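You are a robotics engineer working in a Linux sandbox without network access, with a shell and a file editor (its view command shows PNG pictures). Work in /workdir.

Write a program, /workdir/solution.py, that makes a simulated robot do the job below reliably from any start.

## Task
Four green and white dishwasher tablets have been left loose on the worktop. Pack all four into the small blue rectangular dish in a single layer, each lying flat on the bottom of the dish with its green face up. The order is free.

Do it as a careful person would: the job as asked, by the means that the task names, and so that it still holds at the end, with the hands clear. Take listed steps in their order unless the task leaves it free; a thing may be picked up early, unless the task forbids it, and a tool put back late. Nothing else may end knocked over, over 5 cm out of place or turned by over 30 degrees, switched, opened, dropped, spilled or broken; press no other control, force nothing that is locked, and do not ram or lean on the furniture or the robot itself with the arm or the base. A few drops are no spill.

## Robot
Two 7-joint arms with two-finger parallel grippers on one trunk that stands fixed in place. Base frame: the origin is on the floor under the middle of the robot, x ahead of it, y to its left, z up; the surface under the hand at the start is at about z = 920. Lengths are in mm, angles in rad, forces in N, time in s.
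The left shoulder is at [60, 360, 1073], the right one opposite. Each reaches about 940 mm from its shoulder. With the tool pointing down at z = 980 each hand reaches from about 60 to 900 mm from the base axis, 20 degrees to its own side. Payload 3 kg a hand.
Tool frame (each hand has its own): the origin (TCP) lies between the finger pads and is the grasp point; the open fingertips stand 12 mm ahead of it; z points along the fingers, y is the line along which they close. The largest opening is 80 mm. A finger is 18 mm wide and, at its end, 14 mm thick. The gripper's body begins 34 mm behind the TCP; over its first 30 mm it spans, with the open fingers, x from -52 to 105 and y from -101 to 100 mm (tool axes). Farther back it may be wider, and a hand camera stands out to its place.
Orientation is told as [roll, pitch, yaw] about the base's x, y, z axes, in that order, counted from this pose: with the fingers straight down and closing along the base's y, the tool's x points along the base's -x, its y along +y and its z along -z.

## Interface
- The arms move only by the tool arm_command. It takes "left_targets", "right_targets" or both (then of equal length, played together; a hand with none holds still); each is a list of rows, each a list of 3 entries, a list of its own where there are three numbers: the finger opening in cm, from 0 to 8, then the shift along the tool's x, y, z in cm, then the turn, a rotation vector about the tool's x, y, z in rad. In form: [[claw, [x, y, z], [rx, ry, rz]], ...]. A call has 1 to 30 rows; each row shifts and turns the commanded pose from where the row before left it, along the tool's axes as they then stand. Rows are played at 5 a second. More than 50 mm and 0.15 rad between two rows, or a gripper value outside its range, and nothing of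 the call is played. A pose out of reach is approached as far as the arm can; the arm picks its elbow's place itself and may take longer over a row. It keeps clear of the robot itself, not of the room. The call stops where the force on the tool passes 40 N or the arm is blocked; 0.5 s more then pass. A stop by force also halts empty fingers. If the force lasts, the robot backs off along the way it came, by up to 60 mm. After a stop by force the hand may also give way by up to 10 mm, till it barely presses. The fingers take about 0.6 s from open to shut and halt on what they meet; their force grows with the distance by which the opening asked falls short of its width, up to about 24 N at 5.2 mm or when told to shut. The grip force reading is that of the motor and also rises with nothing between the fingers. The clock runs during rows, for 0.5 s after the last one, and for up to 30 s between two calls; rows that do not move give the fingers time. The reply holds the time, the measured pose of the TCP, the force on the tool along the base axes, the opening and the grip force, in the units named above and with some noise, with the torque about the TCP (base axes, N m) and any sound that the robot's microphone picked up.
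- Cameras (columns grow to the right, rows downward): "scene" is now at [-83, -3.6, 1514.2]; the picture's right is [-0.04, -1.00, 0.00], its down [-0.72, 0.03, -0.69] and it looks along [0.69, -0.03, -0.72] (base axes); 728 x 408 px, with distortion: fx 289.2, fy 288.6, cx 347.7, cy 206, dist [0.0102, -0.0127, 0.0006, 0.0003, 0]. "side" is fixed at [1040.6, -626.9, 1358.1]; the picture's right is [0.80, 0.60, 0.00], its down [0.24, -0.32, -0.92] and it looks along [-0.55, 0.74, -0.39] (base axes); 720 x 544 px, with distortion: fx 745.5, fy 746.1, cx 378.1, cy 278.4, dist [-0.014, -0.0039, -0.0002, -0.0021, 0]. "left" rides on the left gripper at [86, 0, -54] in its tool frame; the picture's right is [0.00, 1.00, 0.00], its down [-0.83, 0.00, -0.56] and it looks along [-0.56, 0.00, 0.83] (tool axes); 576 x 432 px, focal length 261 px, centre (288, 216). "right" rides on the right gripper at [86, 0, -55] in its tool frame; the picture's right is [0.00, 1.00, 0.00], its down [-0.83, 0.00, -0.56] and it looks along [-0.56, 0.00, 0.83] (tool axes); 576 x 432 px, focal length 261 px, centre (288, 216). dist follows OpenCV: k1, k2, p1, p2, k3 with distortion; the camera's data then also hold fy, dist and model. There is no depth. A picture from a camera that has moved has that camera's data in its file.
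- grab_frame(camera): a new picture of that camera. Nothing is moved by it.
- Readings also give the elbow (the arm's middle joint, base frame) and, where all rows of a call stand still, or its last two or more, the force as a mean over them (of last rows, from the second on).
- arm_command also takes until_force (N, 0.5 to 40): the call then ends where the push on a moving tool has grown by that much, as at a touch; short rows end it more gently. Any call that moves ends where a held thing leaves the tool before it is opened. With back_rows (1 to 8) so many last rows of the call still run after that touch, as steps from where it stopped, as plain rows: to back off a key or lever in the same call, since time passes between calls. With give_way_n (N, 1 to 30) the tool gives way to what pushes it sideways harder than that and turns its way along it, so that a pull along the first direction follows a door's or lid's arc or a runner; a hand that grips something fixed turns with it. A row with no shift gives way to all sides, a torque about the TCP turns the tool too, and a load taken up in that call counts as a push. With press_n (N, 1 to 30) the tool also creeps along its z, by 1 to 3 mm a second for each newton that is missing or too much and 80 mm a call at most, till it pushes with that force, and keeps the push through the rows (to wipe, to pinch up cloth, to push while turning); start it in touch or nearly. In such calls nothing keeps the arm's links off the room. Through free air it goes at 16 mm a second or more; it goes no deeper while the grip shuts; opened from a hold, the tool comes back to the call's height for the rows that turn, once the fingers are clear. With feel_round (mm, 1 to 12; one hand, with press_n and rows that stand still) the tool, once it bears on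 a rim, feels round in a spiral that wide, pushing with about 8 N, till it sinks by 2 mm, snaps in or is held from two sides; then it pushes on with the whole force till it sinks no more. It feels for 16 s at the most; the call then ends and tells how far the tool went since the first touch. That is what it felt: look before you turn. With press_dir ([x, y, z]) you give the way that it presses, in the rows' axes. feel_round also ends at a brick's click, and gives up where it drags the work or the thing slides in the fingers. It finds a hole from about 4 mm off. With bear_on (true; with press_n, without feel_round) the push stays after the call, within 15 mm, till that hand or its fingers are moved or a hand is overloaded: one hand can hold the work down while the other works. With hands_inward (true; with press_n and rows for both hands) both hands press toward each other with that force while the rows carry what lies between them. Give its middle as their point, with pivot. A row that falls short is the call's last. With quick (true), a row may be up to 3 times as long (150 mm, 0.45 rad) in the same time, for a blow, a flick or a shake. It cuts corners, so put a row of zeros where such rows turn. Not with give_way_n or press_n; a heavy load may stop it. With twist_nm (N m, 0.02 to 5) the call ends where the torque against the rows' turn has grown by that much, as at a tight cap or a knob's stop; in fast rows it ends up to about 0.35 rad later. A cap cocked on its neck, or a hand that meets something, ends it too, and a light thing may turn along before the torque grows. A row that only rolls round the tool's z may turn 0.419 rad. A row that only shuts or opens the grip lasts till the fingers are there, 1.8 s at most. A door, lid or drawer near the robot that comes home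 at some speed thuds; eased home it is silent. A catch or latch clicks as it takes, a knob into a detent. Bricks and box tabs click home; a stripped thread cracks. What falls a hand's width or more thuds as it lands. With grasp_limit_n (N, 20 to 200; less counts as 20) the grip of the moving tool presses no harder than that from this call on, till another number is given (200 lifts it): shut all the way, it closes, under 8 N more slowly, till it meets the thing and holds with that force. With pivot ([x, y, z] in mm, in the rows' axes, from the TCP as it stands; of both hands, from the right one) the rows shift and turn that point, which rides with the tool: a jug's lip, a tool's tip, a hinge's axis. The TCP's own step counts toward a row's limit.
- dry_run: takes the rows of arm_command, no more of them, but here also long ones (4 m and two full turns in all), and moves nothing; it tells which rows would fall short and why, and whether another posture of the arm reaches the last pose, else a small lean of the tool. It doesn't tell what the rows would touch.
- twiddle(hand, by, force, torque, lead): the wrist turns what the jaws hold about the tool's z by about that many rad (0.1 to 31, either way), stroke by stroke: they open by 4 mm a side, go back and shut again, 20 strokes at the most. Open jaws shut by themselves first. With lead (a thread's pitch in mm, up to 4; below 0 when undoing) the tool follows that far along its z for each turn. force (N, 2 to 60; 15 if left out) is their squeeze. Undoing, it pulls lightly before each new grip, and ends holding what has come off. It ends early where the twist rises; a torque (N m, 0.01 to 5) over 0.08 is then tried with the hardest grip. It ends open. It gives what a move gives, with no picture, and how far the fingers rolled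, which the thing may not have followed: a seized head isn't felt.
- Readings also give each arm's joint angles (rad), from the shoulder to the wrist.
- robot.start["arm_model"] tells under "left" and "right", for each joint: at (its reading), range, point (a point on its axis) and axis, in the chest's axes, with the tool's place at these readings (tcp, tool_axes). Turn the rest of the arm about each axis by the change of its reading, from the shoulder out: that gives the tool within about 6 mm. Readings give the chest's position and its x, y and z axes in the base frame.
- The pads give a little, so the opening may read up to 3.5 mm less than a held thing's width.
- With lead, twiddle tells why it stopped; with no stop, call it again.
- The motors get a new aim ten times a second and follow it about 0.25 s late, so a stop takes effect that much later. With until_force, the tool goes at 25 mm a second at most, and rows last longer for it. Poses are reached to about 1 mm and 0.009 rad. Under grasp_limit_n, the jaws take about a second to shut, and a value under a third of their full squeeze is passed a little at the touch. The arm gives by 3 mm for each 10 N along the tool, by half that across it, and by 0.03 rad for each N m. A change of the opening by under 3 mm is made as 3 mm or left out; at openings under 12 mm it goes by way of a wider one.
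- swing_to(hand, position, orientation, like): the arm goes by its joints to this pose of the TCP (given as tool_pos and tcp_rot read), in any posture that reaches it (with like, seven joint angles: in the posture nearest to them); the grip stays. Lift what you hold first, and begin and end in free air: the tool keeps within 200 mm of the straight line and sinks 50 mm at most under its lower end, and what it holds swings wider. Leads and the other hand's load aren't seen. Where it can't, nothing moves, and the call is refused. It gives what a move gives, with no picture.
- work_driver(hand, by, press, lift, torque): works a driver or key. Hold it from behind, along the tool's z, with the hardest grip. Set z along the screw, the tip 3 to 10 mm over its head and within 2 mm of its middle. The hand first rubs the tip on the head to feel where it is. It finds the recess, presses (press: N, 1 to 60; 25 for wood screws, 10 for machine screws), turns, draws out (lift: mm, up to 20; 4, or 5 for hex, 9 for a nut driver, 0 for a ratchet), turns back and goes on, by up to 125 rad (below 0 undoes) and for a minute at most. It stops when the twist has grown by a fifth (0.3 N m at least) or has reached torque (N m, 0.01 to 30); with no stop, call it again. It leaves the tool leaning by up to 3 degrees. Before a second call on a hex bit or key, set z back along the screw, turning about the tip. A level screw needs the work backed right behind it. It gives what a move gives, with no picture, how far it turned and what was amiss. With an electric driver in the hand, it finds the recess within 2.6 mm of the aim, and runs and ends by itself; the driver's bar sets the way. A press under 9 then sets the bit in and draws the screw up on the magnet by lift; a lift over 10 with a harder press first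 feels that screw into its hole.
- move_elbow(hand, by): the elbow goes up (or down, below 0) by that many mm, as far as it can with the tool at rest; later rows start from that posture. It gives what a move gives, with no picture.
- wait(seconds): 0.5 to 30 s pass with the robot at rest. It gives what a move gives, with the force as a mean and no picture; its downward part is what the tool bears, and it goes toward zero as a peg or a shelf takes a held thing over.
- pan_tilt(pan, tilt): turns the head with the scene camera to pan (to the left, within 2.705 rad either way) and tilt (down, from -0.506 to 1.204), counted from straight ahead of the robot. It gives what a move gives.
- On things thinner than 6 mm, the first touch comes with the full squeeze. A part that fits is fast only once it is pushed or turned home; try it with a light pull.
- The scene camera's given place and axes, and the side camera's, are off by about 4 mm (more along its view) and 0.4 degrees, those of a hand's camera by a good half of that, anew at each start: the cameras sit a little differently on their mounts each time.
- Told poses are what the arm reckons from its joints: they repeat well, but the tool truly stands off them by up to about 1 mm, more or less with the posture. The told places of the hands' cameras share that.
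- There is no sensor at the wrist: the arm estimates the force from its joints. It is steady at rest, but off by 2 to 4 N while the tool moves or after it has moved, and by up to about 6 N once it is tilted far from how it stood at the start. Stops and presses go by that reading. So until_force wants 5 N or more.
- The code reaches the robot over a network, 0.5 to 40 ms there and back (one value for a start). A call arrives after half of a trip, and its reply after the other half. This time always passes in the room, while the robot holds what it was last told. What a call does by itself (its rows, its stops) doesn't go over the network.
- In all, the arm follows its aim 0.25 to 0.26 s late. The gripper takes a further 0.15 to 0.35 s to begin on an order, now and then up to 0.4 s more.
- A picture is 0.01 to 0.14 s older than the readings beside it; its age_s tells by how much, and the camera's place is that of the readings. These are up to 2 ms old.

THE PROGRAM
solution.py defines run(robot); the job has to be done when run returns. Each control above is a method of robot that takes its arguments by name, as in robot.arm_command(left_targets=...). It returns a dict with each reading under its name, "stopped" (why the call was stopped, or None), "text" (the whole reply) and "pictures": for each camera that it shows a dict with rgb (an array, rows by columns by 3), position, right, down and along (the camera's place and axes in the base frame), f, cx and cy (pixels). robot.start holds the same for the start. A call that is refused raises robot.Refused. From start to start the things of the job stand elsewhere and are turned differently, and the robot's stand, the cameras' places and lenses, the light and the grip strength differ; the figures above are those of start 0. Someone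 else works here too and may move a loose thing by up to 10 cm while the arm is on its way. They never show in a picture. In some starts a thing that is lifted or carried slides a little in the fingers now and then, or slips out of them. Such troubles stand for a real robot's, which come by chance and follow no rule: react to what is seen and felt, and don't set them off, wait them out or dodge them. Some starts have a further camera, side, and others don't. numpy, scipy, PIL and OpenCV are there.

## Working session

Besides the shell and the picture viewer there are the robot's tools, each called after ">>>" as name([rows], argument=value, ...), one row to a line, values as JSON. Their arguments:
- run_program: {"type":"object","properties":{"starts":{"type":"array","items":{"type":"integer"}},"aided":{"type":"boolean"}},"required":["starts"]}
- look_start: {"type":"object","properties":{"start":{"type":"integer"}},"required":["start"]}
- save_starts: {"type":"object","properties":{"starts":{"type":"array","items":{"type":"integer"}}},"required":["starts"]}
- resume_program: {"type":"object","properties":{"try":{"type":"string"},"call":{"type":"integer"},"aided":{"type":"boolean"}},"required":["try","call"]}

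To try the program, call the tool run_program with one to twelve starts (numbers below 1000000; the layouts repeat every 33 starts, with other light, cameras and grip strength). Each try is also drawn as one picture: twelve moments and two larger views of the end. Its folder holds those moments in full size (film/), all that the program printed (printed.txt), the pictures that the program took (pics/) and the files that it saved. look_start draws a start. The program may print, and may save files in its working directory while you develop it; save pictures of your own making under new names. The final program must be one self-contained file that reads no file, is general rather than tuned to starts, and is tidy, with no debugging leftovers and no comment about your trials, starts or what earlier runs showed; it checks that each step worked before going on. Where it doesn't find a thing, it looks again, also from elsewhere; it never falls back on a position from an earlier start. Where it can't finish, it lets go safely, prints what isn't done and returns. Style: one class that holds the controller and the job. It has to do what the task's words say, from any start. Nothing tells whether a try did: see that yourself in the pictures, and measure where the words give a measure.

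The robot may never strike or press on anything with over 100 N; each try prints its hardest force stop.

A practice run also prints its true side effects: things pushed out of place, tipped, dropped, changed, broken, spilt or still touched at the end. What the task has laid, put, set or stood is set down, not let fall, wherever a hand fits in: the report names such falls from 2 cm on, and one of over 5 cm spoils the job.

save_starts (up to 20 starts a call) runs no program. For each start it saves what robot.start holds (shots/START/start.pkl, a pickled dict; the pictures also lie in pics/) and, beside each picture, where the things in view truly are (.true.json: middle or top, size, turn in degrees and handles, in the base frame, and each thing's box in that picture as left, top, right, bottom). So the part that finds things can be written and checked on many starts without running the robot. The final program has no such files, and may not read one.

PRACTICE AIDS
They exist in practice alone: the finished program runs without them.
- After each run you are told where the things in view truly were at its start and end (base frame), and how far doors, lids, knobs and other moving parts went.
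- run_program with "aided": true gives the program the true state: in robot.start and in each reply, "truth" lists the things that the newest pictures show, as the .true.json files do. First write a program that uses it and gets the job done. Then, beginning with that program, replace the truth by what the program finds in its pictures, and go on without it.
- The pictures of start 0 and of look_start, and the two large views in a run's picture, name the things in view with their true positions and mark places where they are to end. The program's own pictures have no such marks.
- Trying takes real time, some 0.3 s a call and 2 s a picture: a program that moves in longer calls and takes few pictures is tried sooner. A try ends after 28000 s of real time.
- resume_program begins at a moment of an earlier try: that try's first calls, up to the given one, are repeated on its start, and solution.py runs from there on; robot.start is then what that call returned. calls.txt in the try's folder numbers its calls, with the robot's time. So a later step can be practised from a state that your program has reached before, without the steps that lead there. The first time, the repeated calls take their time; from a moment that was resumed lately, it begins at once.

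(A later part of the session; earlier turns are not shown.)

```bash
cd /workdir; sed -n 420,800p dev/main.py
```

```text
        image = points @ matrix[:, :3].T + matrix[:, 3]
        return image[..., :2] / np.maximum(image[..., 2:], 1.0)

    @staticmethod
    def plane_matrix(view, z):
        """From (x, y, 1) on a level plane to the picture."""
        return np.c_[view.matrix[:, :2], view.matrix[:, 2] * z + view.matrix[:, 3]]

    def unproject(self, view, pixels, z):
        spots = np.c_[pixels, np.ones(len(pixels))] @ np.linalg.inv(self.plane_matrix(view, z)).T
        return spots[:, :2] / np.maximum(spots[:, 2:], 1e-5)

    def silhouette(self, view, points, grow=0):
        mask = np.zeros_like(view.wood)
        hull = cv2.convexHull(np.rint(np.clip(self.project(view.matrix, points), -9e3, 9e3)).astype(np.int32))
        cv2.fillConvexPoly(mask, hull, 1)
        if grow:
            cv2.polylines(mask, [hull], True, 1, 2 * grow)
        return mask

    def shown(self, view, points, hidden):
        """The share of these points that the view shows."""
        pixels = np.clip(np.rint(self.project(view.matrix, points)), 0, np.array(hidden.shape[::-1]) - 1).astype(int)
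        return np.mean(hidden[pixels[:, 1], pixels[:, 0]] == 0)

    def blobs(self, view, mask, z, least_area, reach):
        """Patches of a mask that could lie on the worktop near the camera, with their area in mm2."""
        found = []
        for contour in cv2.findContours(mask, cv2.RETR_EXTERNAL, cv2.CHAIN_APPROX_NONE)[0]:
            if cv2.contourArea(contour) < 25:
                continue
            spots = self.unproject(view, contour[:, 0], z)
            middle = spots.mean(0)
            area = cv2.contourArea(spots.astype(np.float32))
            distance = np.linalg.norm(np.r_[middle, z] - view.picture["position"])
            on_worktop = self.front_edge - 15 < middle[0] < self.front_edge + 520 and abs(middle[1]) < 450
            if on_worktop and area > least_area and distance < reach and np.ptp(spots, axis=0).max() < 230:
                found.append(Record(contour=contour[:, 0], spots=spots, middle=middle, area=area, distance=distance))
        return found

    @staticmethod
    def edge_points(contour, strength, hidden):
        """Points of a contour, moved onto the steepest fall of the colour, without the hidden ones."""
        tangents = (np.roll(contour, -3, 0) - np.roll(contour, 3, 0)).astype(float)
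        normals = tangents[:, ::-1] * [-1, 1] / (np.linalg.norm(tangents, axis=1)[:, None] + 1e-9)
        keep = np.flatnonzero(hidden[contour[:, 1], contour[:, 0]] == 0)
        keep = keep[::max(len(keep) // 70, 1)]
        points, normals = contour[keep], normals[keep]
        steps = np.arange(-2.5, 4.6, 0.5)
        across = points[:, None] + steps[:, None] * normals[:, None]
        profile = ndimage.map_coordinates(strength, [across[..., 1], across[..., 0]], order=1, mode="nearest")
        fall = profile[:, :-2] - profile[:, 2:]
        weight = np.maximum(fall - 0.6 * fall.max(1, keepdims=True), 0) + 1e-9
        return points + (weight @ steps[1:-1] / weight.sum(1))[:, None] * normals

    def dish_misfit(self, matrix, points, place):
        """In pixels. The outer wall mirrors the wood, so an outline across it counts for little."""
        corners = self.project(matrix, to_world(place, DISH_SHAPE))
        whole = hull_distance(points, corners)
        rim = np.minimum(hull_distance(points, corners[:len(corners) // 2]), 0)
        return np.maximum(whole, 0) + 0.8 * rim + 0.2 * np.minimum(whole, 0)

    def tablet_misfit(self, matrix, points, shape):
        """In pixels. Where the green seems to end on a side depends on the light, so it counts for little."""
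        corners = self.project(matrix, shape)
        top, green, whole = (hull_distance(points, corners[:count]) for count in (24, 36, 48))
        return 0.75 * (np.maximum(whole, 0) + np.minimum(top, 0)) + 0.25 * green

    @staticmethod
    def fit(misfit, seed, scale):
        """A robust fit; `spread` tells how loosely the outline fixes it, in mm."""
        seed, scale = np.asarray(seed, float), np.asarray(scale, float)
        values = np.zeros(len(seed))
        for tolerance in (4.0, 1.0):
            result = least_squares(lambda v: misfit(seed + v * scale), values, loss="cauchy", f_scale=tolerance,
                                   x_scale=3.0, xtol=1e-3, ftol=1e-4, max_nfev=25)
            values = result.x
        firmness = np.linalg.eigvalsh(result.jac.T @ result.jac)[0]
        return Record(values=seed + values * scale, cost=result.cost, errors=np.abs(result.fun),
                      spread=1 / np.sqrt(max(firmness, 1e-6)))

    @staticmethod
    def tolerance(view, blob, length):
        """How many pixels an outline may be off: that length at the blob's distance, or the blur."""
        return max(1.4, length * view.picture["f"] / blob.distance)

    def find_dish(self, view):
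        """The dish's place in this view, or None."""
        blobs = self.blobs(view, view.blue, DISH_RIM - 8, 150, 620)
        main = max(blobs, key=lambda blob: blob.area, default=None)
        if main is None or main.area < 2500:
            return None
        blobs = [blob for blob in blobs if np.hypot(*(blob.middle - main.middle)) < 110]
        hidden = view.hidden | cv2.dilate(view.green, np.ones((7, 7)))
        points = np.vstack([self.edge_points(blob.contour, view.blueness, hidden) for blob in blobs])
        if len(points) < 25:
            return None
        points = points[hull_distance(points, points) > -3]
        middle, _, angle = cv2.minAreaRect(np.vstack([blob.spots for blob in blobs]).astype(np.float32))

        def misfit(place):
            return self.dish_misfit(view.matrix, points, place)

        def matches(fit, slack):
            inside = self.silhouette(view, to_world(fit.values, DISH_SHAPE)) > view.hidden
            close = fit.errors < self.tolerance(view, main, slack)
            return close.mean() > 0.6 and inside.any() and view.wood[inside].mean() < 0.08

        seeds = [np.r_[middle, np.radians(angle + turn)] for turn in (0, 45, 90, 135)]
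        best = min((self.fit(misfit, seed, (1, 1, 1 / 60)) for seed in seeds + ([] if self.dish is None else [self.dish])),
                   key=lambda fit: fit.cost)
        rim = lying(best.values, DISH_RIM, box_edges((-63, -43, 0), (63, 43, 1)))
        sight = view.picture["position"] - rim.mean(0)
        whole = self.shown(view, rim, view.hidden) > 0.7 and sight[2] > 0.6 * np.linalg.norm(sight)
        if whole and best.spread < 1.5 and matches(best, 1.0):
            return Record(place=best.values, points=points, base=None)
        # A part of the dish, seen from right over it, is enough to confirm a known place.
        if self.dish is not None and np.hypot(*(view.tool[0] - self.dish)[:2]) < 70:
            best = self.fit(lambda place: np.r_[misfit(place), (place - self.dish) * [0.7, 0.7, 40]], self.dish, (1, 1, 1 / 60))
            if place_gap(best.values, self.dish, 60) < 7 and matches(best, 2.2):
                return Record(place=(best.values + self.dish) / 2, points=points, base=None)
        return None

    def base_at(self, spot):
        """The height on which a tablet rests there."""
        inside = self.dish is not None and ring_distance(to_local(self.dish, spot), *DISH_OUTSIDE) < 0
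        return DISH_FLOOR if inside else WORKTOP

    def behind_wall(self, view):
        """Pixels where the dish's near wall hides its inside."""
        if self.dish is None:
            return np.zeros_like(view.wood)
        opening = self.silhouette(view, to_world(self.dish, ring(*DISH_INSIDE, DISH_RIM)))
        whole = self.silhouette(view, to_world(self.dish, DISH_SHAPE))
        return (whole > cv2.erode(opening, np.ones((7, 7)))).astype(np.uint8)

    def seed_tablets(self, view, blob, hidden, z):
        """Rough places of the tablets that fill a green patch, which may show several."""
        size = int(np.ptp(blob.spots, axis=0).max() / 2) + 25
        patch = cv2.drawContours(np.zeros_like(view.wood), [blob.contour], 0, 1, -1) & view.green
        votes = np.where(patch, 1, np.where(hidden, 0, -1)).astype(np.float32)
        corner = blob.middle - size
        matrix = self.plane_matrix(view, z) @ [[1, 0, corner[0]], [0, 1, corner[1]], [0, 0, 1]]
        votes = cv2.warpPerspective(votes, matrix, (2 * size, 2 * size), flags=cv2.WARP_INVERSE_MAP | cv2.INTER_LINEAR)
        cells, stamp_cells = (np.moveaxis(np.mgrid[span, span][::-1], 0, -1) for span in (slice(2 * size), slice(-25, 26)))
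        yaws = np.arange(0, np.pi, np.pi / 20)
        stamps = []
        for yaw in yaws:
            depth = ring_distance(to_local((0, 0, yaw), stamp_cells), LENGTH / 2, WIDTH / 2, 3)
            inside, border = depth < 0, (depth > 1) & (depth < 4)
            stamps.append((inside / inside.sum() - 0.3 * border / border.sum()).astype(np.float32))
        seeds = []
        while len(seeds) < COUNT:
            scores = np.array([cv2.filter2D(votes, -1, stamp, borderType=cv2.BORDER_CONSTANT) for stamp in stamps])
            turn, row, column = np.unravel_index(scores.argmax(), scores.shape)
            if scores.max() < 0.6:
                break
            seeds.append(np.r_[corner + [column, row], yaws[turn]])
            votes[ring_distance(to_local((column, row, yaws[turn]), cells), LENGTH / 2, WIDTH / 2, 0) < 0] = -1
        return seeds

    def find_tablets(self, view):
        """The tablets that lie flat and green side up in this view."""
        hidden = view.hidden | self.behind_wall(view)
        found = []
        for blob in self.blobs(view, view.green, WORKTOP + THICKNESS, 300, 480):
            base = self.base_at(blob.middle)
            points = self.edge_points(blob.contour, view.greenness, hidden)
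            seeds = self.seed_tablets(view, blob, hidden, base + THICKNESS - 1)
            if not seeds or len(points) < 15:
                continue

            def misfits(values):
                return np.array([self.tablet_misfit(view.matrix, points, lying(place, base, TABLET_SHAPE))
                                 for place in values.reshape(-1, 3)])

            starts = [seeds] if len(seeds) > 1 else [seeds, [seeds[0] + [0, 0, np.pi / 2]]]
            best = min((self.fit(lambda values: misfits(values).min(0), np.ravel(start), (1, 1, 1 / 20) * len(start))
                        for start in starts), key=lambda fit: fit.cost)
            owner = misfits(best.values).argmin(0)
            close = best.errors < self.tolerance(view, blob, 0.65)
            for k, place in enumerate(best.values.reshape(-1, 3)):
                mine = owner == k
                whole = self.shown(view, lying(place, base, TOP_FACE), hidden) > 0.75
                if whole and mine.sum() >= 12 and close[mine].mean() > 0.7 and best.spread < 1.5:
                    found.append(Record(place=place, base=base, points=points[mine]))
        return found

    def leftovers(self, view, shapes):
        """For each pixel, how well it suits the white and the green of a tablet other than these shapes."""
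        known = np.zeros_like(view.wood)
        for shape in shapes:
            known |= self.silhouette(view, shape, 1)
        relief = view.greenness / np.maximum(cv2.GaussianBlur(view.greenness, (0, 0), 3), 10) - 1
        white = np.where(view.pale, 1.0 - known, -1.0)
        green = np.select([view.green > 0, view.greenish, view.pale],
                          [1 - 0.8 * known + np.clip(3 * relief, -1, 1), 0.6 - 0.6 * known, -0.3], -1.0)
        fresh = (view.pale | view.green) > (known | view.hidden)
        return Record(white=np.float32(np.where(view.hidden, -0.2, white)), fresh=np.float32(fresh),
                      green=np.float32(np.where(view.hidden, -0.2, green)))

    def sample(self, view, picture, points, blur):
        columns, rows = np.moveaxis(self.project(view.matrix, points), -1, 0)
        return ndimage.map_coordinates(cv2.GaussianBlur(picture, (0, 0), blur), [rows, columns], order=1, cval=-0.2)

    def in_sight(self, view, points):
        """Whether the line of sight to these points passes over the dish's wall."""
        sight = view.picture["position"] - points
        crossing = points + sight * np.maximum(DISH_RIM - points[..., 2:], 0) / sight[..., 2:]
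        start, end = (ring_distance(to_local(self.dish, spots), *DISH_INSIDE) < 1.5 for spots in (points, crossing))
        return start == end

    def stray_scores(self, views, votes, middles, turns, step):
        """For poses of a tablet: the area in mm2 that the views bear out, and the area that they should show."""
        patches, normals = tablet_surface(step)
        is_green = patches[:, 2] > 1.8
        patches, normals = (part @ turns.inv().as_matrix() for part in (patches, normals))
        patches += middles[:, None]
        total = extent = 0
        for view, vote in zip(views, votes):
            sight = view.picture["position"] - middles
            sight /= np.linalg.norm(sight, axis=1)[:, None]
            areas = np.maximum(np.einsum("npi,ni->np", normals, sight), 0) * self.in_sight(view, patches)
            white, green = (self.sample(view, picture, patches, 0.43 * step) for picture in (vote.white, vote.green))
            total += (areas * np.where(is_green, green, white)).sum(1) / len(views)
            extent += areas.sum(1) / len(views)
        floor = np.where(ring_distance(to_local(self.dish, middles), *DISH_INSIDE) < 0, DISH_FLOOR, WORKTOP)
        sunk = np.maximum(floor - 0.5 - patches[..., 2].min(1), 0)
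        return total - 25 * sunk, extent

    def was_bare(self, spots):
        """Whether there was bare worktop under these spots when it was mapped."""
        ground = np.c_[spots[:, :2], np.full(len(spots), WORKTOP + 2)]
        return (self.clearance(ground[:, None]) > 3) & (spots[:, 0] > self.front_edge + 15)

    def find_strays(self, views, near):
        """The missing tablets near a spot. As they may hide each other, each is fitted again with the others known."""
        strays = [Record(corners=lying(tablet.place, tablet.base, TABLET_SHAPE)) for tablet in self.unconfirmed]
        strays = strays[:max(COUNT - len(self.tablets), 0)]
        while len(self.tablets) + len(strays) < COUNT:
            stray = self.find_stray(views, near, strays)
            if stray is None:
                break
            strays.append(stray)
        for _ in range(len(strays) if len(strays) > 1 or self.unconfirmed else 0):
            stray = self.find_stray(views, near, strays[1:])
            strays = strays[1:] + ([stray] if stray else [])
        return strays

    def find_stray(self, views, near, others):
        """One more tablet that lies any way up near that spot, from what the views leave unexplained."""
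        shapes = [lying(tablet.place, tablet.base, TABLET_SHAPE) for tablet in self.tablets]
        votes = [self.leftovers(view, shapes + [other.corners for other in others]) for view in views]
        grid = [np.arange(-120.0, 121, 3) + value for value in near] + [WORKTOP + np.arange(7, 40, 4)]
        spots = np.stack(np.meshgrid(*grid), -1).reshape(-1, 3)
        spotlike = np.sort([self.sample(view, vote.fresh, spots, 5) - np.abs(self.sample(view, vote.fresh, spots, 20))
                            for view, vote in zip(views, votes)], 0)
        support = np.where(self.was_bare(spots), spotlike[1] + 0.3 * spotlike[0], 0)
        found = []
        for _ in range(3):
            if support.max() < 0.25:
                break
            seeds = spots[np.argsort(-support)[:40]]
            seeds = seeds[np.hypot(*(seeds - seeds[0])[:, :2].T) < 25]
            stray = self.fit_stray(views, votes, seeds)
            for tried in (seeds[0], stray.middle):
                support[np.hypot(*(spots - tried)[:, :2].T) < 22] = 0
            borders = [self.silhouette(view, stray.corners, 6) > self.silhouette(view, stray.corners, 3) for view in views]
            spill = np.mean([(vote.white[border] > 0).sum() / max(border.sum(), 1) for vote, border in zip(votes, borders)])
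            share = 0.6 if stray.axes[2, 2] < -0.8 else 0.4  # other things may be white, too
            if stray.area > max(130, share * stray.extent) and spill < 0.5 and self.was_bare(stray.corners).mean() > 0.6:
                found.append(stray)
        return max(found, key=lambda stray: stray.area / stray.extent, default=None)

    def fit_stray(self, views, votes, seeds):
        """The pose of a tablet that suits the views best, by a random search from these middles."""
        middles = self.random.choice(seeds, 4000)
        turns = Rotation.from_quat(self.random.normal(size=(4000, 4)))
        best = np.argsort(-self.stray_scores(views, votes, middles, turns, 7.0)[0])[:20]
        for jitter in np.geomspace(3.0, 0.3, 24):
            parents = np.repeat(best, 16)
            noise = self.random.normal(0, jitter, (len(parents), 6))
            noise[::16] = 0
            middles, turns = middles[parents] + noise[:, :3], Rotation.from_rotvec(noise[:, 3:] / 14) * turns[parents]
            areas, extents = self.stray_scores(views, votes, middles, turns, 3.3)
            best = areas.reshape(-1, 16).argmax(1) + 16 * np.arange(len(best))
        k = areas.argmax()
        axes = turns[k].as_matrix()
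        return Record(middle=middles[k], axes=axes, corners=middles[k] + BLOCK @ axes.T, area=areas[k],
                      extent=extents[k], place=np.r_[middles[k, :2], np.arctan2(axes[1, 0], axes[0, 0])])

    def calibrate(self, views):
        """Finds how the cameras sit on their mounts, such that all views agree on all things."""
        places, sightings = [], []
        for view in views:
            dish = self.find_dish(view)
            self.dish = dish.place if dish else self.dish
            for thing in ([dish] if dish else []) + self.find_tablets(view):
                known = [k for k, place in enumerate(places) if place_gap(place, thing.place, 20) < 18]
                sightings.append((view, known[0] if known else len(places), thing))
                places += [] if known else [thing.place]
        hands = list(SIDE)

        def misfit(values):
            matrices = {id(view): self.camera_matrix(view, values[6 * hands.index(view.hand):][:6]) for view in views}
            errors = [0.8 * values[:12]]
            for view, k, thing in sightings:
                place = places[k] + values[12 + 3 * k:][:3] * [1, 1, 1 / 30]
                matrix = matrices[id(view)]
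                errors.append(self.tablet_misfit(matrix, thing.points, lying(place, thing.base, TABLET_SHAPE))
                              if thing.base else self.dish_misfit(matrix, thing.points, place))
            return np.concatenate(errors)

        values = np.r_[self.mount["left"], self.mount["right"], np.zeros(3 * len(places))]
        for tolerance in (4.0, 1.0):
            values = least_squares(misfit, values, loss="soft_l1", f_scale=tolerance, x_scale=2.0, max_nfev=12).x
        self.mount = dict(zip(hands, values[:12].reshape(2, 6)))
        for view in views:
            self.aim_view(view)

    # ------------------------------------------------------------------ what is where

    def snap(self, hand):
        return self.make_view(hand, self.robot.grab_frame(camera=hand)["pictures"][hand])

    def look(self, hand):
        view = self.snap(hand)
        self.absorb(view)
        return view

    def absorb(self, view):
        """Brings the dish, the tablets and the map up to date with a view."""
        view.dish = self.find_dish(view)
        if view.dish:
            self.move_dish(view.dish.place)
        view.tablets = self.find_tablets(view)
        self.tablets = ([tablet for tablet in view.tablets if tablet.base == WORKTOP] + self.packed()
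                        + [tablet for tablet in self.loose() if self.may_remain(tablet, view)])
        self.carve(view)

    def may_remain(self, tablet, view):
        """Whether a loose tablet that was known before is neither measured anew nor seen to be gone."""
        if any(np.hypot(*(new.place - tablet.place)[:2]) < 20 for new in view.tablets):
            return False
        top = self.silhouette(view, lying(tablet.place, tablet.base, TOP_FACE))
        shown = top > (view.hidden | self.behind_wall(view))
        return shown.sum() < max(0.7 * top.sum(), 150) or view.green[shown].mean() > 0.6

    def forget(self, tablet):
        self.tablets = [other for other in self.tablets if other is not tablet]

    def move_dish(self, place):
        """Takes a new place of the dish; the tablets in it go along."""
        if self.dish is not None:
            place = np.r_[place[:2], self.dish[2] + half_turn(place[2] - self.dish[2])]
            for tablet in self.packed():
                tablet.place = np.r_[to_world(place, to_local(self.dish, tablet.place)),
                                     tablet.place[2] + place[2] - self.dish[2]]
        self.dish = place

    def packed(self):
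        return [tablet for tablet in self.tablets if tablet.base == DISH_FLOOR]

    def loose(self):
        return [tablet for tablet in self.tablets if tablet.base == WORKTOP]

    def clear_map(self):
        self.seen = np.zeros(MAP_SHAPE, bool)
        self.free = np.zeros(MAP_SHAPE, bool)
        self.cover = np.zeros(MAP_SHAPE[1:], int)  # votes that something hides the worktop there
        self.distances = None

    def doubtful(self, view):
        """Pixels that tell of no obstacle: they look past the worktop's edge, or may show a tablet."""
        pixels = np.indices(view.wood.shape)[::-1].reshape(2, -1).T
        beyond = self.unproject(view, pixels, WORKTOP)[:, 0] < self.front_edge + 25
        mask = beyond.reshape(view.wood.shape).astype(np.uint8)
        outlines = [to_world(tablet.place, TABLET_SHAPE)[:, :2] for tablet in self.tablets]
        outlines += [blob.spots for blob in self.blobs(view, view.green, WORKTOP + THICKNESS, 50, 900)
                     if blob.area < COUNT * LENGTH * WIDTH]
        for outline in outlines:
```

```bash
cd /workdir; sed -n 800,1150p dev/main.py
```

```text
        for outline in outlines:
            block = [np.c_[outline, np.full(len(outline), z)] for z in (WORKTOP, DISH_FLOOR + THICKNESS)]
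            mask |= self.silhouette(view, np.vstack(block), 6)
        return mask

    def carve(self, view):
        """Marks as free the space through which the camera sees the worktop, the dish or a tablet."""
        ground = view.wood.copy()
        if view.dish:
            ground |= self.silhouette(view, to_world(view.dish.place, DISH_SHAPE), 3)
        for tablet in view.tablets:
            block = np.vstack([ring(20, 15, 3, tablet.base + z, 2) for z in (0, THICKNESS)])
            ground |= self.silhouette(view, to_world(tablet.place, block), 2)
        ground = cv2.morphologyEx(ground, cv2.MORPH_OPEN, np.ones((5, 5)))
        labels = np.where(view.hidden | (self.doubtful(view) > ground), 0, 1 + ground).astype(np.uint8)
        cells = [[CELL, 0, MAP_ORIGIN[0]], [0, CELL, MAP_ORIGIN[1]], [0, 0, 1]]
        rows, columns = np.ogrid[:MAP_SHAPE[1], :MAP_SHAPE[2]]
        for level in range(min(MAP_SHAPE[0], int((view.picture["position"][2] - 40 - WORKTOP) / LEVEL))):
            matrix = self.plane_matrix(view, WORKTOP + level * LEVEL) @ cells
            layer = cv2.warpPerspective(labels, matrix, MAP_SHAPE[:0:-1], flags=cv2.WARP_INVERSE_MAP | cv2.INTER_NEAREST)
            layer[matrix[2, 0] * columns + matrix[2, 2] < -matrix[2, 1] * rows] = 0
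            self.seen[level] |= layer > 0
            self.free[level] |= layer > 1
            if level == 0:
                self.cover += (layer == 1) - 2 * (layer == 2)
        self.distances = None

    def map_distances(self):
        """For each cell of the map, how far it is to the nearest thing that stands on the worktop."""
        solid = self.seen & ~self.free
        solid[:, :, :int((self.front_edge + 45 - MAP_ORIGIN[0]) / CELL)] = False
        solid[OVERHANG:] = np.logical_and.accumulate(solid[OVERHANG:])
        covered = ((self.cover >= 2) & solid.any(0)).astype(np.uint8)
        covered = cv2.morphologyEx(covered, cv2.MORPH_OPEN, np.ones((3, 3)))
        solid &= cv2.distanceTransform(1 - covered, cv2.DIST_L2, 5) < 22 / CELL
        solid = np.logical_or.accumulate(solid[::-1])[::-1]
        flat = [cv2.distanceTransform((~layer).astype(np.uint8), cv2.DIST_L2, 5).clip(max=FAR) * CELL for layer in solid]
        squares = np.square(flat)
        nearest = np.minimum(squares, FAR ** 2)
        for drop in range(1, int(FAR / LEVEL)):
            np.minimum(nearest[drop:], squares[:-drop] + (drop * LEVEL) ** 2, out=nearest[drop:])
        return np.sqrt(nearest)

    def viewpoint(self, hand, camera, yaw, pitch):
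        """A pose that brings the camera to that point, or as near as the arm reaches."""
        yaw = SIDE[hand] * yaw
        axes = rotation(yaw, pitch)
        position = camera - axes @ CAMERA
        inward = np.r_[60.0 - position[0], SIDE[hand] * 360.0 - position[1], 0.0]
        while self.stretch(hand, position, axes) > MAX_STRETCH - 4:
            position += 0.005 * inward
        return np.r_[position, yaw, pitch]

    def scout_poses(self):
        """Poses from which the hands overlook the worktop, the middle first."""
        for ahead, aside in ((130, 60), (60, 270), (260, 200), (-20, 80)):
            for hand in SIDE:
                camera = np.array([self.front_edge + ahead, SIDE[hand] * aside, WORKTOP + 290])
                yield hand, self.viewpoint(hand, camera, 0.0, -0.2)

    def survey(self, views):
        """Looks at the dish and its surroundings with both hands; calibrates and maps from that."""
        scouts = self.scout_poses()
        blobs = [blob for view in views for blob in self.blobs(view, view.blue, DISH_RIM - 8, 4000, 620)]
        while not blobs:
            hand, pose = next(scouts, (None, None))
            if hand is None:
                return
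            self.travel(hand, pose, opening=80.0)
            views.append(self.snap(hand))
            blobs = self.blobs(views[-1], views[-1].blue, DISH_RIM - 8, 4000, 620)
        middle = max(blobs, key=lambda blob: blob.area / blob.distance).middle
        for hand in ("right", "left"):
            for ahead, aside, height, yaw, pitch in ((-150, 30, 215, 0.0, 0.0), (0, 90, 230, -1.7, 0.0),
                                                     (60, 50, 260, -3.3, -0.42)):
                camera = np.r_[middle + [ahead, SIDE[hand] * aside], WORKTOP + height]
                self.travel(hand, self.viewpoint(hand, camera, yaw, pitch), opening=80.0)
                views.append(self.snap(hand))
                dish = self.find_dish(views[-1])
                middle = dish.place[:2] if dish else middle
        self.dish = None
        self.calibrate(views)
        self.clear_map()
        for view in views:
            self.absorb(view)

    def look_down(self, spot, offsets):
        """Views of a spot from high over it; the offsets of the camera count along and across its heading."""
        options = []
        for hand, yaw in product(SIDE, np.arange(0, 2 * np.pi, np.pi / 8) + self.random.uniform(0, np.pi / 8)):
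            axes = rotation(yaw, -0.42)
            positions = lying((*spot, yaw), WORKTOP + 225, np.c_[offsets, np.zeros(len(offsets))]) - axes @ CAMERA
            yaws, in_range = self.wrist_yaw(hand, positions, yaw)
            in_range &= SIDE[hand] * positions[:, 1] > -MAX_CROSSING
            excess = max(self.stretch(hand, positions, axes).max() - MAX_STRETCH, 0)
            outline = (positions[:, None] + BODY @ axes.T) * [1, 1, 0] + [0, 0, WORKTOP + 130]
            cost = (excess + 1000 * (not in_range.all()) + 3 * risk(self.clearance(outline), 10.0).mean()
                    + 0.3 * abs(yaws[0] - self.pose[hand][3]) + 2 * (hand != self.hand))
            options.append((cost, hand, np.c_[positions, yaws, np.full(len(yaws), -0.42)]))
        _, hand, poses = min(options, key=lambda option: option[0])
        views = []
        for pose in poses:
            self.travel(hand, pose, opening=80.0)
            views.append(self.look(hand))
        return views

    def look_round(self, spot):
        return self.look_down(spot, ((-15, 70), (45, 0), (-15, -70), (-75, 0)))

    def inspect(self):
        """Looks into the dish from two sides. A tablet lies flat if both views put it at the same place."""
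        for _ in range(4):
            if self.dish is None:
                self.survey([])
                continue
            before = self.dish
            views = self.look_down(self.dish[:2], ((-15, 55), (-15, -55)))
            if all(view.dish for view in views) and place_gap(before, self.dish, 60) < 10:
                first, second = ([tablet.place - [*view.dish.place[:2], 0] for tablet in view.tablets
                                  if tablet.base == DISH_FLOOR] for view in views)
                places = [np.r_[self.dish[:2] + (a + b)[:2] / 2, a[2] + half_turn(b[2] - a[2]) / 2]
                          for a, b in product(first, second) if place_gap(a, b, 8) < 2.2]
                self.unconfirmed = [tablet for tablet in self.packed()
                                    if all(place_gap(tablet.place, place, 0) > 12 for place in places)]
                self.tablets = self.loose() + [Record(place=place, base=DISH_FLOOR) for place in places]
                return True
            if not any(view.dish for view in views):
                self.survey(views)
        return False

    def examine(self, spot):
        """A close look for missing tablets round a spot. Returns one that does not lie flat and green side up."""
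        views = self.look_round(spot)
        for tablet in self.loose():
            sightings = sum(place_gap(tablet.place, seen.place, 8) < 3 for view in views for seen in view.tablets)
            if sightings < 2 and np.hypot(*(tablet.place[:2] - spot)) < 80:
                self.forget(tablet)
        tipped = []
        for stray in self.find_strays(views, spot):
            base = self.base_at(stray.place[:2])
            flat = stray.axes[2, 2] > np.cos(0.2) and abs(stray.middle[2] - base - THICKNESS / 2) < 3
            if flat and all(box_gap(footprint(stray.place), footprint(other.place)) > -4 for other in self.tablets):
                self.tablets.append(Record(place=stray.place, base=base))
            else:
                tipped.append(stray)
        return max(tipped, key=lambda stray: stray.middle[2], default=None)

    # ------------------------------------------------------------------ planning

    def holds(self, spots, base, closing, dish, tablets, pitches=PITCHES):
        """Yields hand, yaw, pitch and cost for the ways to hold tablets that rest at these spots."""
        settled = np.zeros(len(spots), bool)
        for pitch in pitches:
            for yaw in (closing - np.pi / 2, closing + np.pi / 2):
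                positions = np.c_[spots, np.full(len(spots), base)] + self.grip_offset(pitch, yaw)
                reach = {hand: self.reaches(hand, positions, yaw, pitch) & ~settled for hand in SIDE}
                some = reach["left"] | reach["right"]
                if not some.any():
                    continue
                gaps = np.zeros(len(spots))
                gaps[some] = self.clearance(positions[some, None] + BODY @ rotation(yaw, pitch).T, dish, tablets)
                cost = np.where(gaps >= MIN_CLEARANCE, risk(gaps, 3.0) + PITCHES[pitch], np.inf)
                for hand in SIDE:
                    yield hand, yaw, pitch, np.where(reach[hand], cost, np.inf)
                if len(spots) > 1:
                    settled |= cost < PITCHES[pitch] + 0.008

    @staticmethod
    def wall_gap(dish, spots, yaw, pitch, span):
        """How far the fingers stay from the dish's wall when they let go of tablets at these spots."""
        reach = span / 2 + RELEASE_GAP + 16.5
        edges = (-10 - 14 * max(pitch, 0), 10 - 14 * min(pitch, 0))
        corners = to_world((0, 0, yaw), list(product(edges, (-reach, reach))))
        return -ring_distance(to_local(dish, spots[:, None] + corners), *DISH_INSIDE).max(1)

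    def slot_choices(self, dish, tablets, step, turns):
        """All ways to set one more tablet into the dish, as rows u, v, closing, span, margin, cost."""
        grid = np.array(list(product(np.arange(-48, 49, step), np.arange(-28, 29, step))), float)
        packed = [footprint((*to_local(self.dish, tablet.place), tablet.place[2] - self.dish[2])) for tablet in self.packed()]
        choices = [np.zeros((0, 6))]
        for closing, span in product(np.arange(turns) * np.pi / turns, (WIDTH, LENGTH)):
            slots = np.c_[grid, np.tile([closing, span], (len(grid), 1))]
            spots = to_world(dish, grid)
            tablet, fingers = self.slot_boxes(slots)
            corners = to_world((0, 0, closing), np.array(list(product((-1, 1), (-1, 1)))) * [span, LENGTH + WIDTH - span] / 2)
            gaps = np.array([box_gap(other, box) for other in packed for box in (tablet, fingers)]
                            + [-ring_distance(grid[:, None] + corners, *DISH_INSIDE).max(1)])
            fits = (gaps.min(0) > 0) & (self.wall_gap(dish, spots, dish[2] + closing + np.pi / 2, 0, span) > 0)
            slots, spots, gaps = slots[fits], spots[fits], gaps[:, fits]
            margins, costs = np.zeros(len(spots)), np.full(len(spots), np.inf)
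            for _, yaw, pitch, cost in self.holds(spots, DISH_FLOOR, dish[2] + closing, dish, tablets):
                wall = self.wall_gap(dish, spots, yaw, pitch, span)
                cost = cost + risk(wall) + risk(gaps).sum(0)
                margins = np.where(cost < costs, np.minimum(wall, gaps.min(0)), margins)
                costs = np.minimum(cost, costs)
            choices.append(np.c_[slots, margins, costs][margins > 0])
        return np.vstack(choices).astype(np.float32)

    @staticmethod
    def slot_boxes(slots):
        """The rectangles that a tablet and the fingers on it take up in the dish."""
        u, v, closing, span = slots.T[:4]
        frame = (u, v, np.cos(closing), np.sin(closing))
        return (*frame, span / 2, (LENGTH + WIDTH - span) / 2), (*frame, span / 2 + RELEASE_GAP + 15, 10.0)

    def plan_packing(self, dish, tablets, step=2.0, turns=18, tries=80):
        """Slots for the tablets still to go in, in their order, with the widest margins to be found."""
        choices = self.slot_choices(dish, tablets, step, turns)
        count = COUNT - len(self.packed())
        best = Record(cost=np.inf, margin=-np.inf, slots=None)
        if not len(choices):
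            return best
        all_tablets, all_fingers = self.slot_boxes(choices)

        def pair_risks(index):
            """Cost of each choice if it is used before this one, and if after."""
            tablet, fingers = self.slot_boxes(choices[index])
            touch = risk(box_gap(tablet, all_tablets))
            return touch + risk(box_gap(fingers, all_tablets)), touch + risk(box_gap(tablet, all_fingers))

        for _ in range(tries if count > 1 else 1):
            order = self.random.integers(len(choices), size=count)
            risks = [pair_risks(index) for index in order]
            unchanged = 0
            for k in list(range(count)) * 8:
                index = np.argmin(choices[:, 5] + sum(risks[j][k > j] for j in range(count) if j != k))
                unchanged = unchanged + 1 if index == order[k] else 0
                if unchanged == count:
                    break
                if not unchanged:
                    order[k], risks[k] = index, pair_risks(index)
            boxes = [self.slot_boxes(choices[index]) for index in order]
            gaps = np.array([box_gap(boxes[j][0], box) for k in range(count) for j in range(k) for box in boxes[k]])
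            cost = choices[order, 5].sum() + risk(gaps).sum()
            if cost < best.cost:
                best = Record(cost=cost, margin=np.r_[gaps, choices[order, 4]].min(), slots=choices[order].astype(float))
        return best

    def grasps(self, tablet, span, pitches=PITCHES):
        """The ways to take a tablet across that span, the best first."""
        others = [other for other in self.tablets if other is not tablet]
        closing = tablet.place[2] + (np.pi / 2 if span == WIDTH else 0)
        found = []
        for hand, yaw, pitch, cost in self.holds(tablet.place[None, :2], tablet.base, closing, self.dish, others, pitches):
            if not np.isfinite(cost[0]):
                continue
            position = np.r_[tablet.place[:2], tablet.base] + self.grip_offset(pitch, yaw)
            pose = np.r_[position, self.wrist_yaw(hand, position, yaw)[0], pitch]
            for play in (7.0, 4.5, 2.5):
                points = position + self.fingers(span + 2 * play) @ rotation(yaw, pitch).T
                gap = self.clearance(points, self.dish, others)
                if gap > 1.5:
                    found.append(Record(tablet=tablet, hand=hand, pose=pose, span=span, opening=span + 2 * play,
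                                        cost=cost[0] + risk(gap, 2.0) + risk(play) + self.setbacks(hand, pose)))
        return sorted(found, key=lambda grasp: grasp.cost)

    def setbacks(self, hand, pose):
        """A cost for each time that this way of holding has come to nothing."""
        return 0.3 * sum(hand == other and np.linalg.norm((pose - tried) * [1, 1, 0, 40, 60]) < 10
                         for other, tried in self.failures)

    def put_pose(self, hand, spot, base, yaw, pitch):
        position = np.r_[spot, base] + self.grip_offset(pitch, yaw)
        return np.r_[position, self.wrist_yaw(hand, position, yaw)[0], pitch]

    def plan_transfer(self, slot):
        """The best grasp of a loose tablet that also serves to set it into the slot, and that pose."""
        spot = to_world(self.dish, slot[:2])
        best = (np.inf, None, None)
        grasps = [self.grasps(tablet, slot[3]) for tablet in self.loose()]
        for hand, yaw, pitch, cost in self.holds(spot[None], DISH_FLOOR, self.dish[2] + slot[2], self.dish, self.tablets):
            goal = self.put_pose(hand, spot, DISH_FLOOR, yaw, pitch)
            wall = self.wall_gap(self.dish, spot[None], yaw, pitch, slot[3])
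            cost = np.where(wall > 0, cost + risk(wall), np.inf)
            for options in grasps:
                either_hand = len({grasp.hand for grasp in options}) > 1
                for grasp in options:
                    effort = (self.setbacks(hand, goal) + 0.002 * abs(goal[3] - grasp.pose[3]) + 0.004 * either_hand
                              + 0.002 * np.linalg.norm(self.pose[hand][:3] - grasp.pose[:3]) / 100
                              + 0.02 * max(-SIDE[hand] * grasp.pose[1], 0) / 100)
                    if (grasp.hand, grasp.pose[4]) == (hand, pitch) and cost[0] + grasp.cost + effort < best[0]:
                        best = (cost[0] + grasp.cost + effort, grasp, goal)
        return best[1:]

    def room_at(self, pose):
        """The clearance of the hand, and all round the held tablet, at a pose that sets it on the worktop."""
        body = pose[:3] + BODY @ rotation(*pose[3:]).T
        around = np.vstack([ring(r, r, r, WORKTOP + 8, 4) for r in (4, 20, 36)]) + [*pose[:2], 0]
        free = self.dish is None or ring_distance(to_local(self.dish, pose), *DISH_OUTSIDE) > 30
        return self.clearance(np.vstack([body, around]), self.dish, self.tablets) if free else 0.0

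    def spare_pose(self, pitch):
        """A pose that sets the held tablet on a roomy spot of the worktop, in reach of both hands."""
        hand = self.held.hand
        spots = np.array(list(product(self.front_edge + np.arange(90, 300, 15), np.arange(-150, 151, 15))))
        around = np.vstack([ring(r, r, r, WORKTOP + 8, 4) for r in (4, 20, 36)] + [ring(85, 85, 85, WORKTOP + 40, 6)])
        room = self.clearance(np.c_[spots, np.zeros(len(spots))][:, None] + around, self.dish, self.tablets)
        room = np.minimum(room, ring_distance(to_local(self.dish, spots), *DISH_OUTSIDE) - 60)
        far = np.hypot(spots[:, 0] - 60, np.abs(spots[:, 1]) + 360)
        way = np.hypot(*(spots - self.pose[hand][:2]).T)
        costs = risk(room, 8.0) + np.maximum(far - 680, 0) / 200 + way / 2000 + (way < 70)
        options = []
        for k, turn in product(np.argsort(costs)[:12], np.arange(-np.pi, np.pi, np.pi / 6)):
            pose = self.resting_pose(spots[k], WORKTOP, self.pose[hand][3] + turn, pitch)
            options.append((costs[k] + 10 * (not self.reaches(hand, pose[:3], *pose[3:])) + self.setbacks(hand, pose)
                            + 3 * risk(self.room_at(pose), 4.0) + 0.02 * abs(pose[3] - self.pose[hand][3]), pose))
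        return min(options, key=lambda option: option[0])[1]

    def plan_righting(self, stray, tablets):
        """The grasp of a tipped tablet that lets the hand roll it farthest towards green side up."""
        options = []
        floor, lowest = self.base_at(stray.middle[:2]), stray.corners[:, 2].min()
        if lowest > floor + 6:
            floor = max(floor + THICKNESS + 1, lowest)
        for axis, flip, pitch in product(range(3), (-1, 1), ROLL_PITCHES):
            closing = flip * stray.axes[:, axis]
            yaw = np.arctan2(closing[1], closing[0]) - np.pi / 2
            axes = rotation(yaw, pitch)
            if abs(closing[2]) > 0.55:
                continue
            lean = np.arctan2(stray.axes[:2, 2] @ heading(yaw), stray.axes[2, 2]) if axis < 2 else 0.0
            face_down = abs(lean) > 2.8
            lean = np.pi * (1 if pitch < 0 else -1) if face_down else lean
            end_pitch = np.clip(pitch + lean, min(ROLL_PITCHES), max(ROLL_PITCHES))
            left_over = abs(pitch + lean - end_pitch) + (2.0 if axis == 2 else 0.4 * axis * face_down)
            breadth = np.ptp(stray.corners @ axes[:, 1])
            tips = self.grip_offset(pitch, yaw)[2]
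            for shift, lift in product((0, -6, 6), (0, 6, 12)):
                position = stray.middle - 8 * axes[:, 2] + np.r_[shift * heading(yaw), lift]
                beyond = np.abs((position + 5 * axes[:, 2] - stray.middle) @ stray.axes) > SIZE / 2
                position[2] = max(position[2], floor + tips)
                body = position + BODY @ axes.T
                room = min(self.clearance(body, self.dish, tablets), body[:, 2].min() - WORKTOP)
                if beyond.any() or room < MIN_CLEARANCE:
                    continue
                for hand, (play, aside) in product(SIDE, ((7, 0), (4, 0), (4, -2), (4, 2), (2, 0))):
                    if not self.reaches(hand, position, yaw, pitch):
                        continue
                    pose = np.r_[position + aside * axes[:, 1], self.wrist_yaw(hand, position, yaw)[0], pitch]
                    gap = self.clearance(pose[:3] + self.fingers(breadth + 2 * play) @ axes.T, self.dish, tablets)
                    cost = (left_over + risk(gap, 2.0) + 2 * risk(play - abs(aside)) + 0.03 * abs(shift) + 0.02 * lift
                            + 2 * closing[2] ** 2 + 0.05 * (abs(pitch) + abs(end_pitch)) + self.setbacks(hand, pose))
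                    if gap > 1:
                        options.append(Record(hand=hand, pose=pose, span=SIZE[axis], opening=breadth + 2 * play,
                                              end_pitch=end_pitch, cost=cost))
        return min(options, key=lambda option: option.cost, default=None)

    def plan_drag(self, corners, tablets, favoured=(0, 0)):
        """Hand and poses for shut fingers that draw a hemmed-in tablet, by its top, to where there is more room."""
        middle, top = corners.mean(0)[:2], corners[:, 2].max()
        around = ring(27, 27, 27, top - 4, 6)
```

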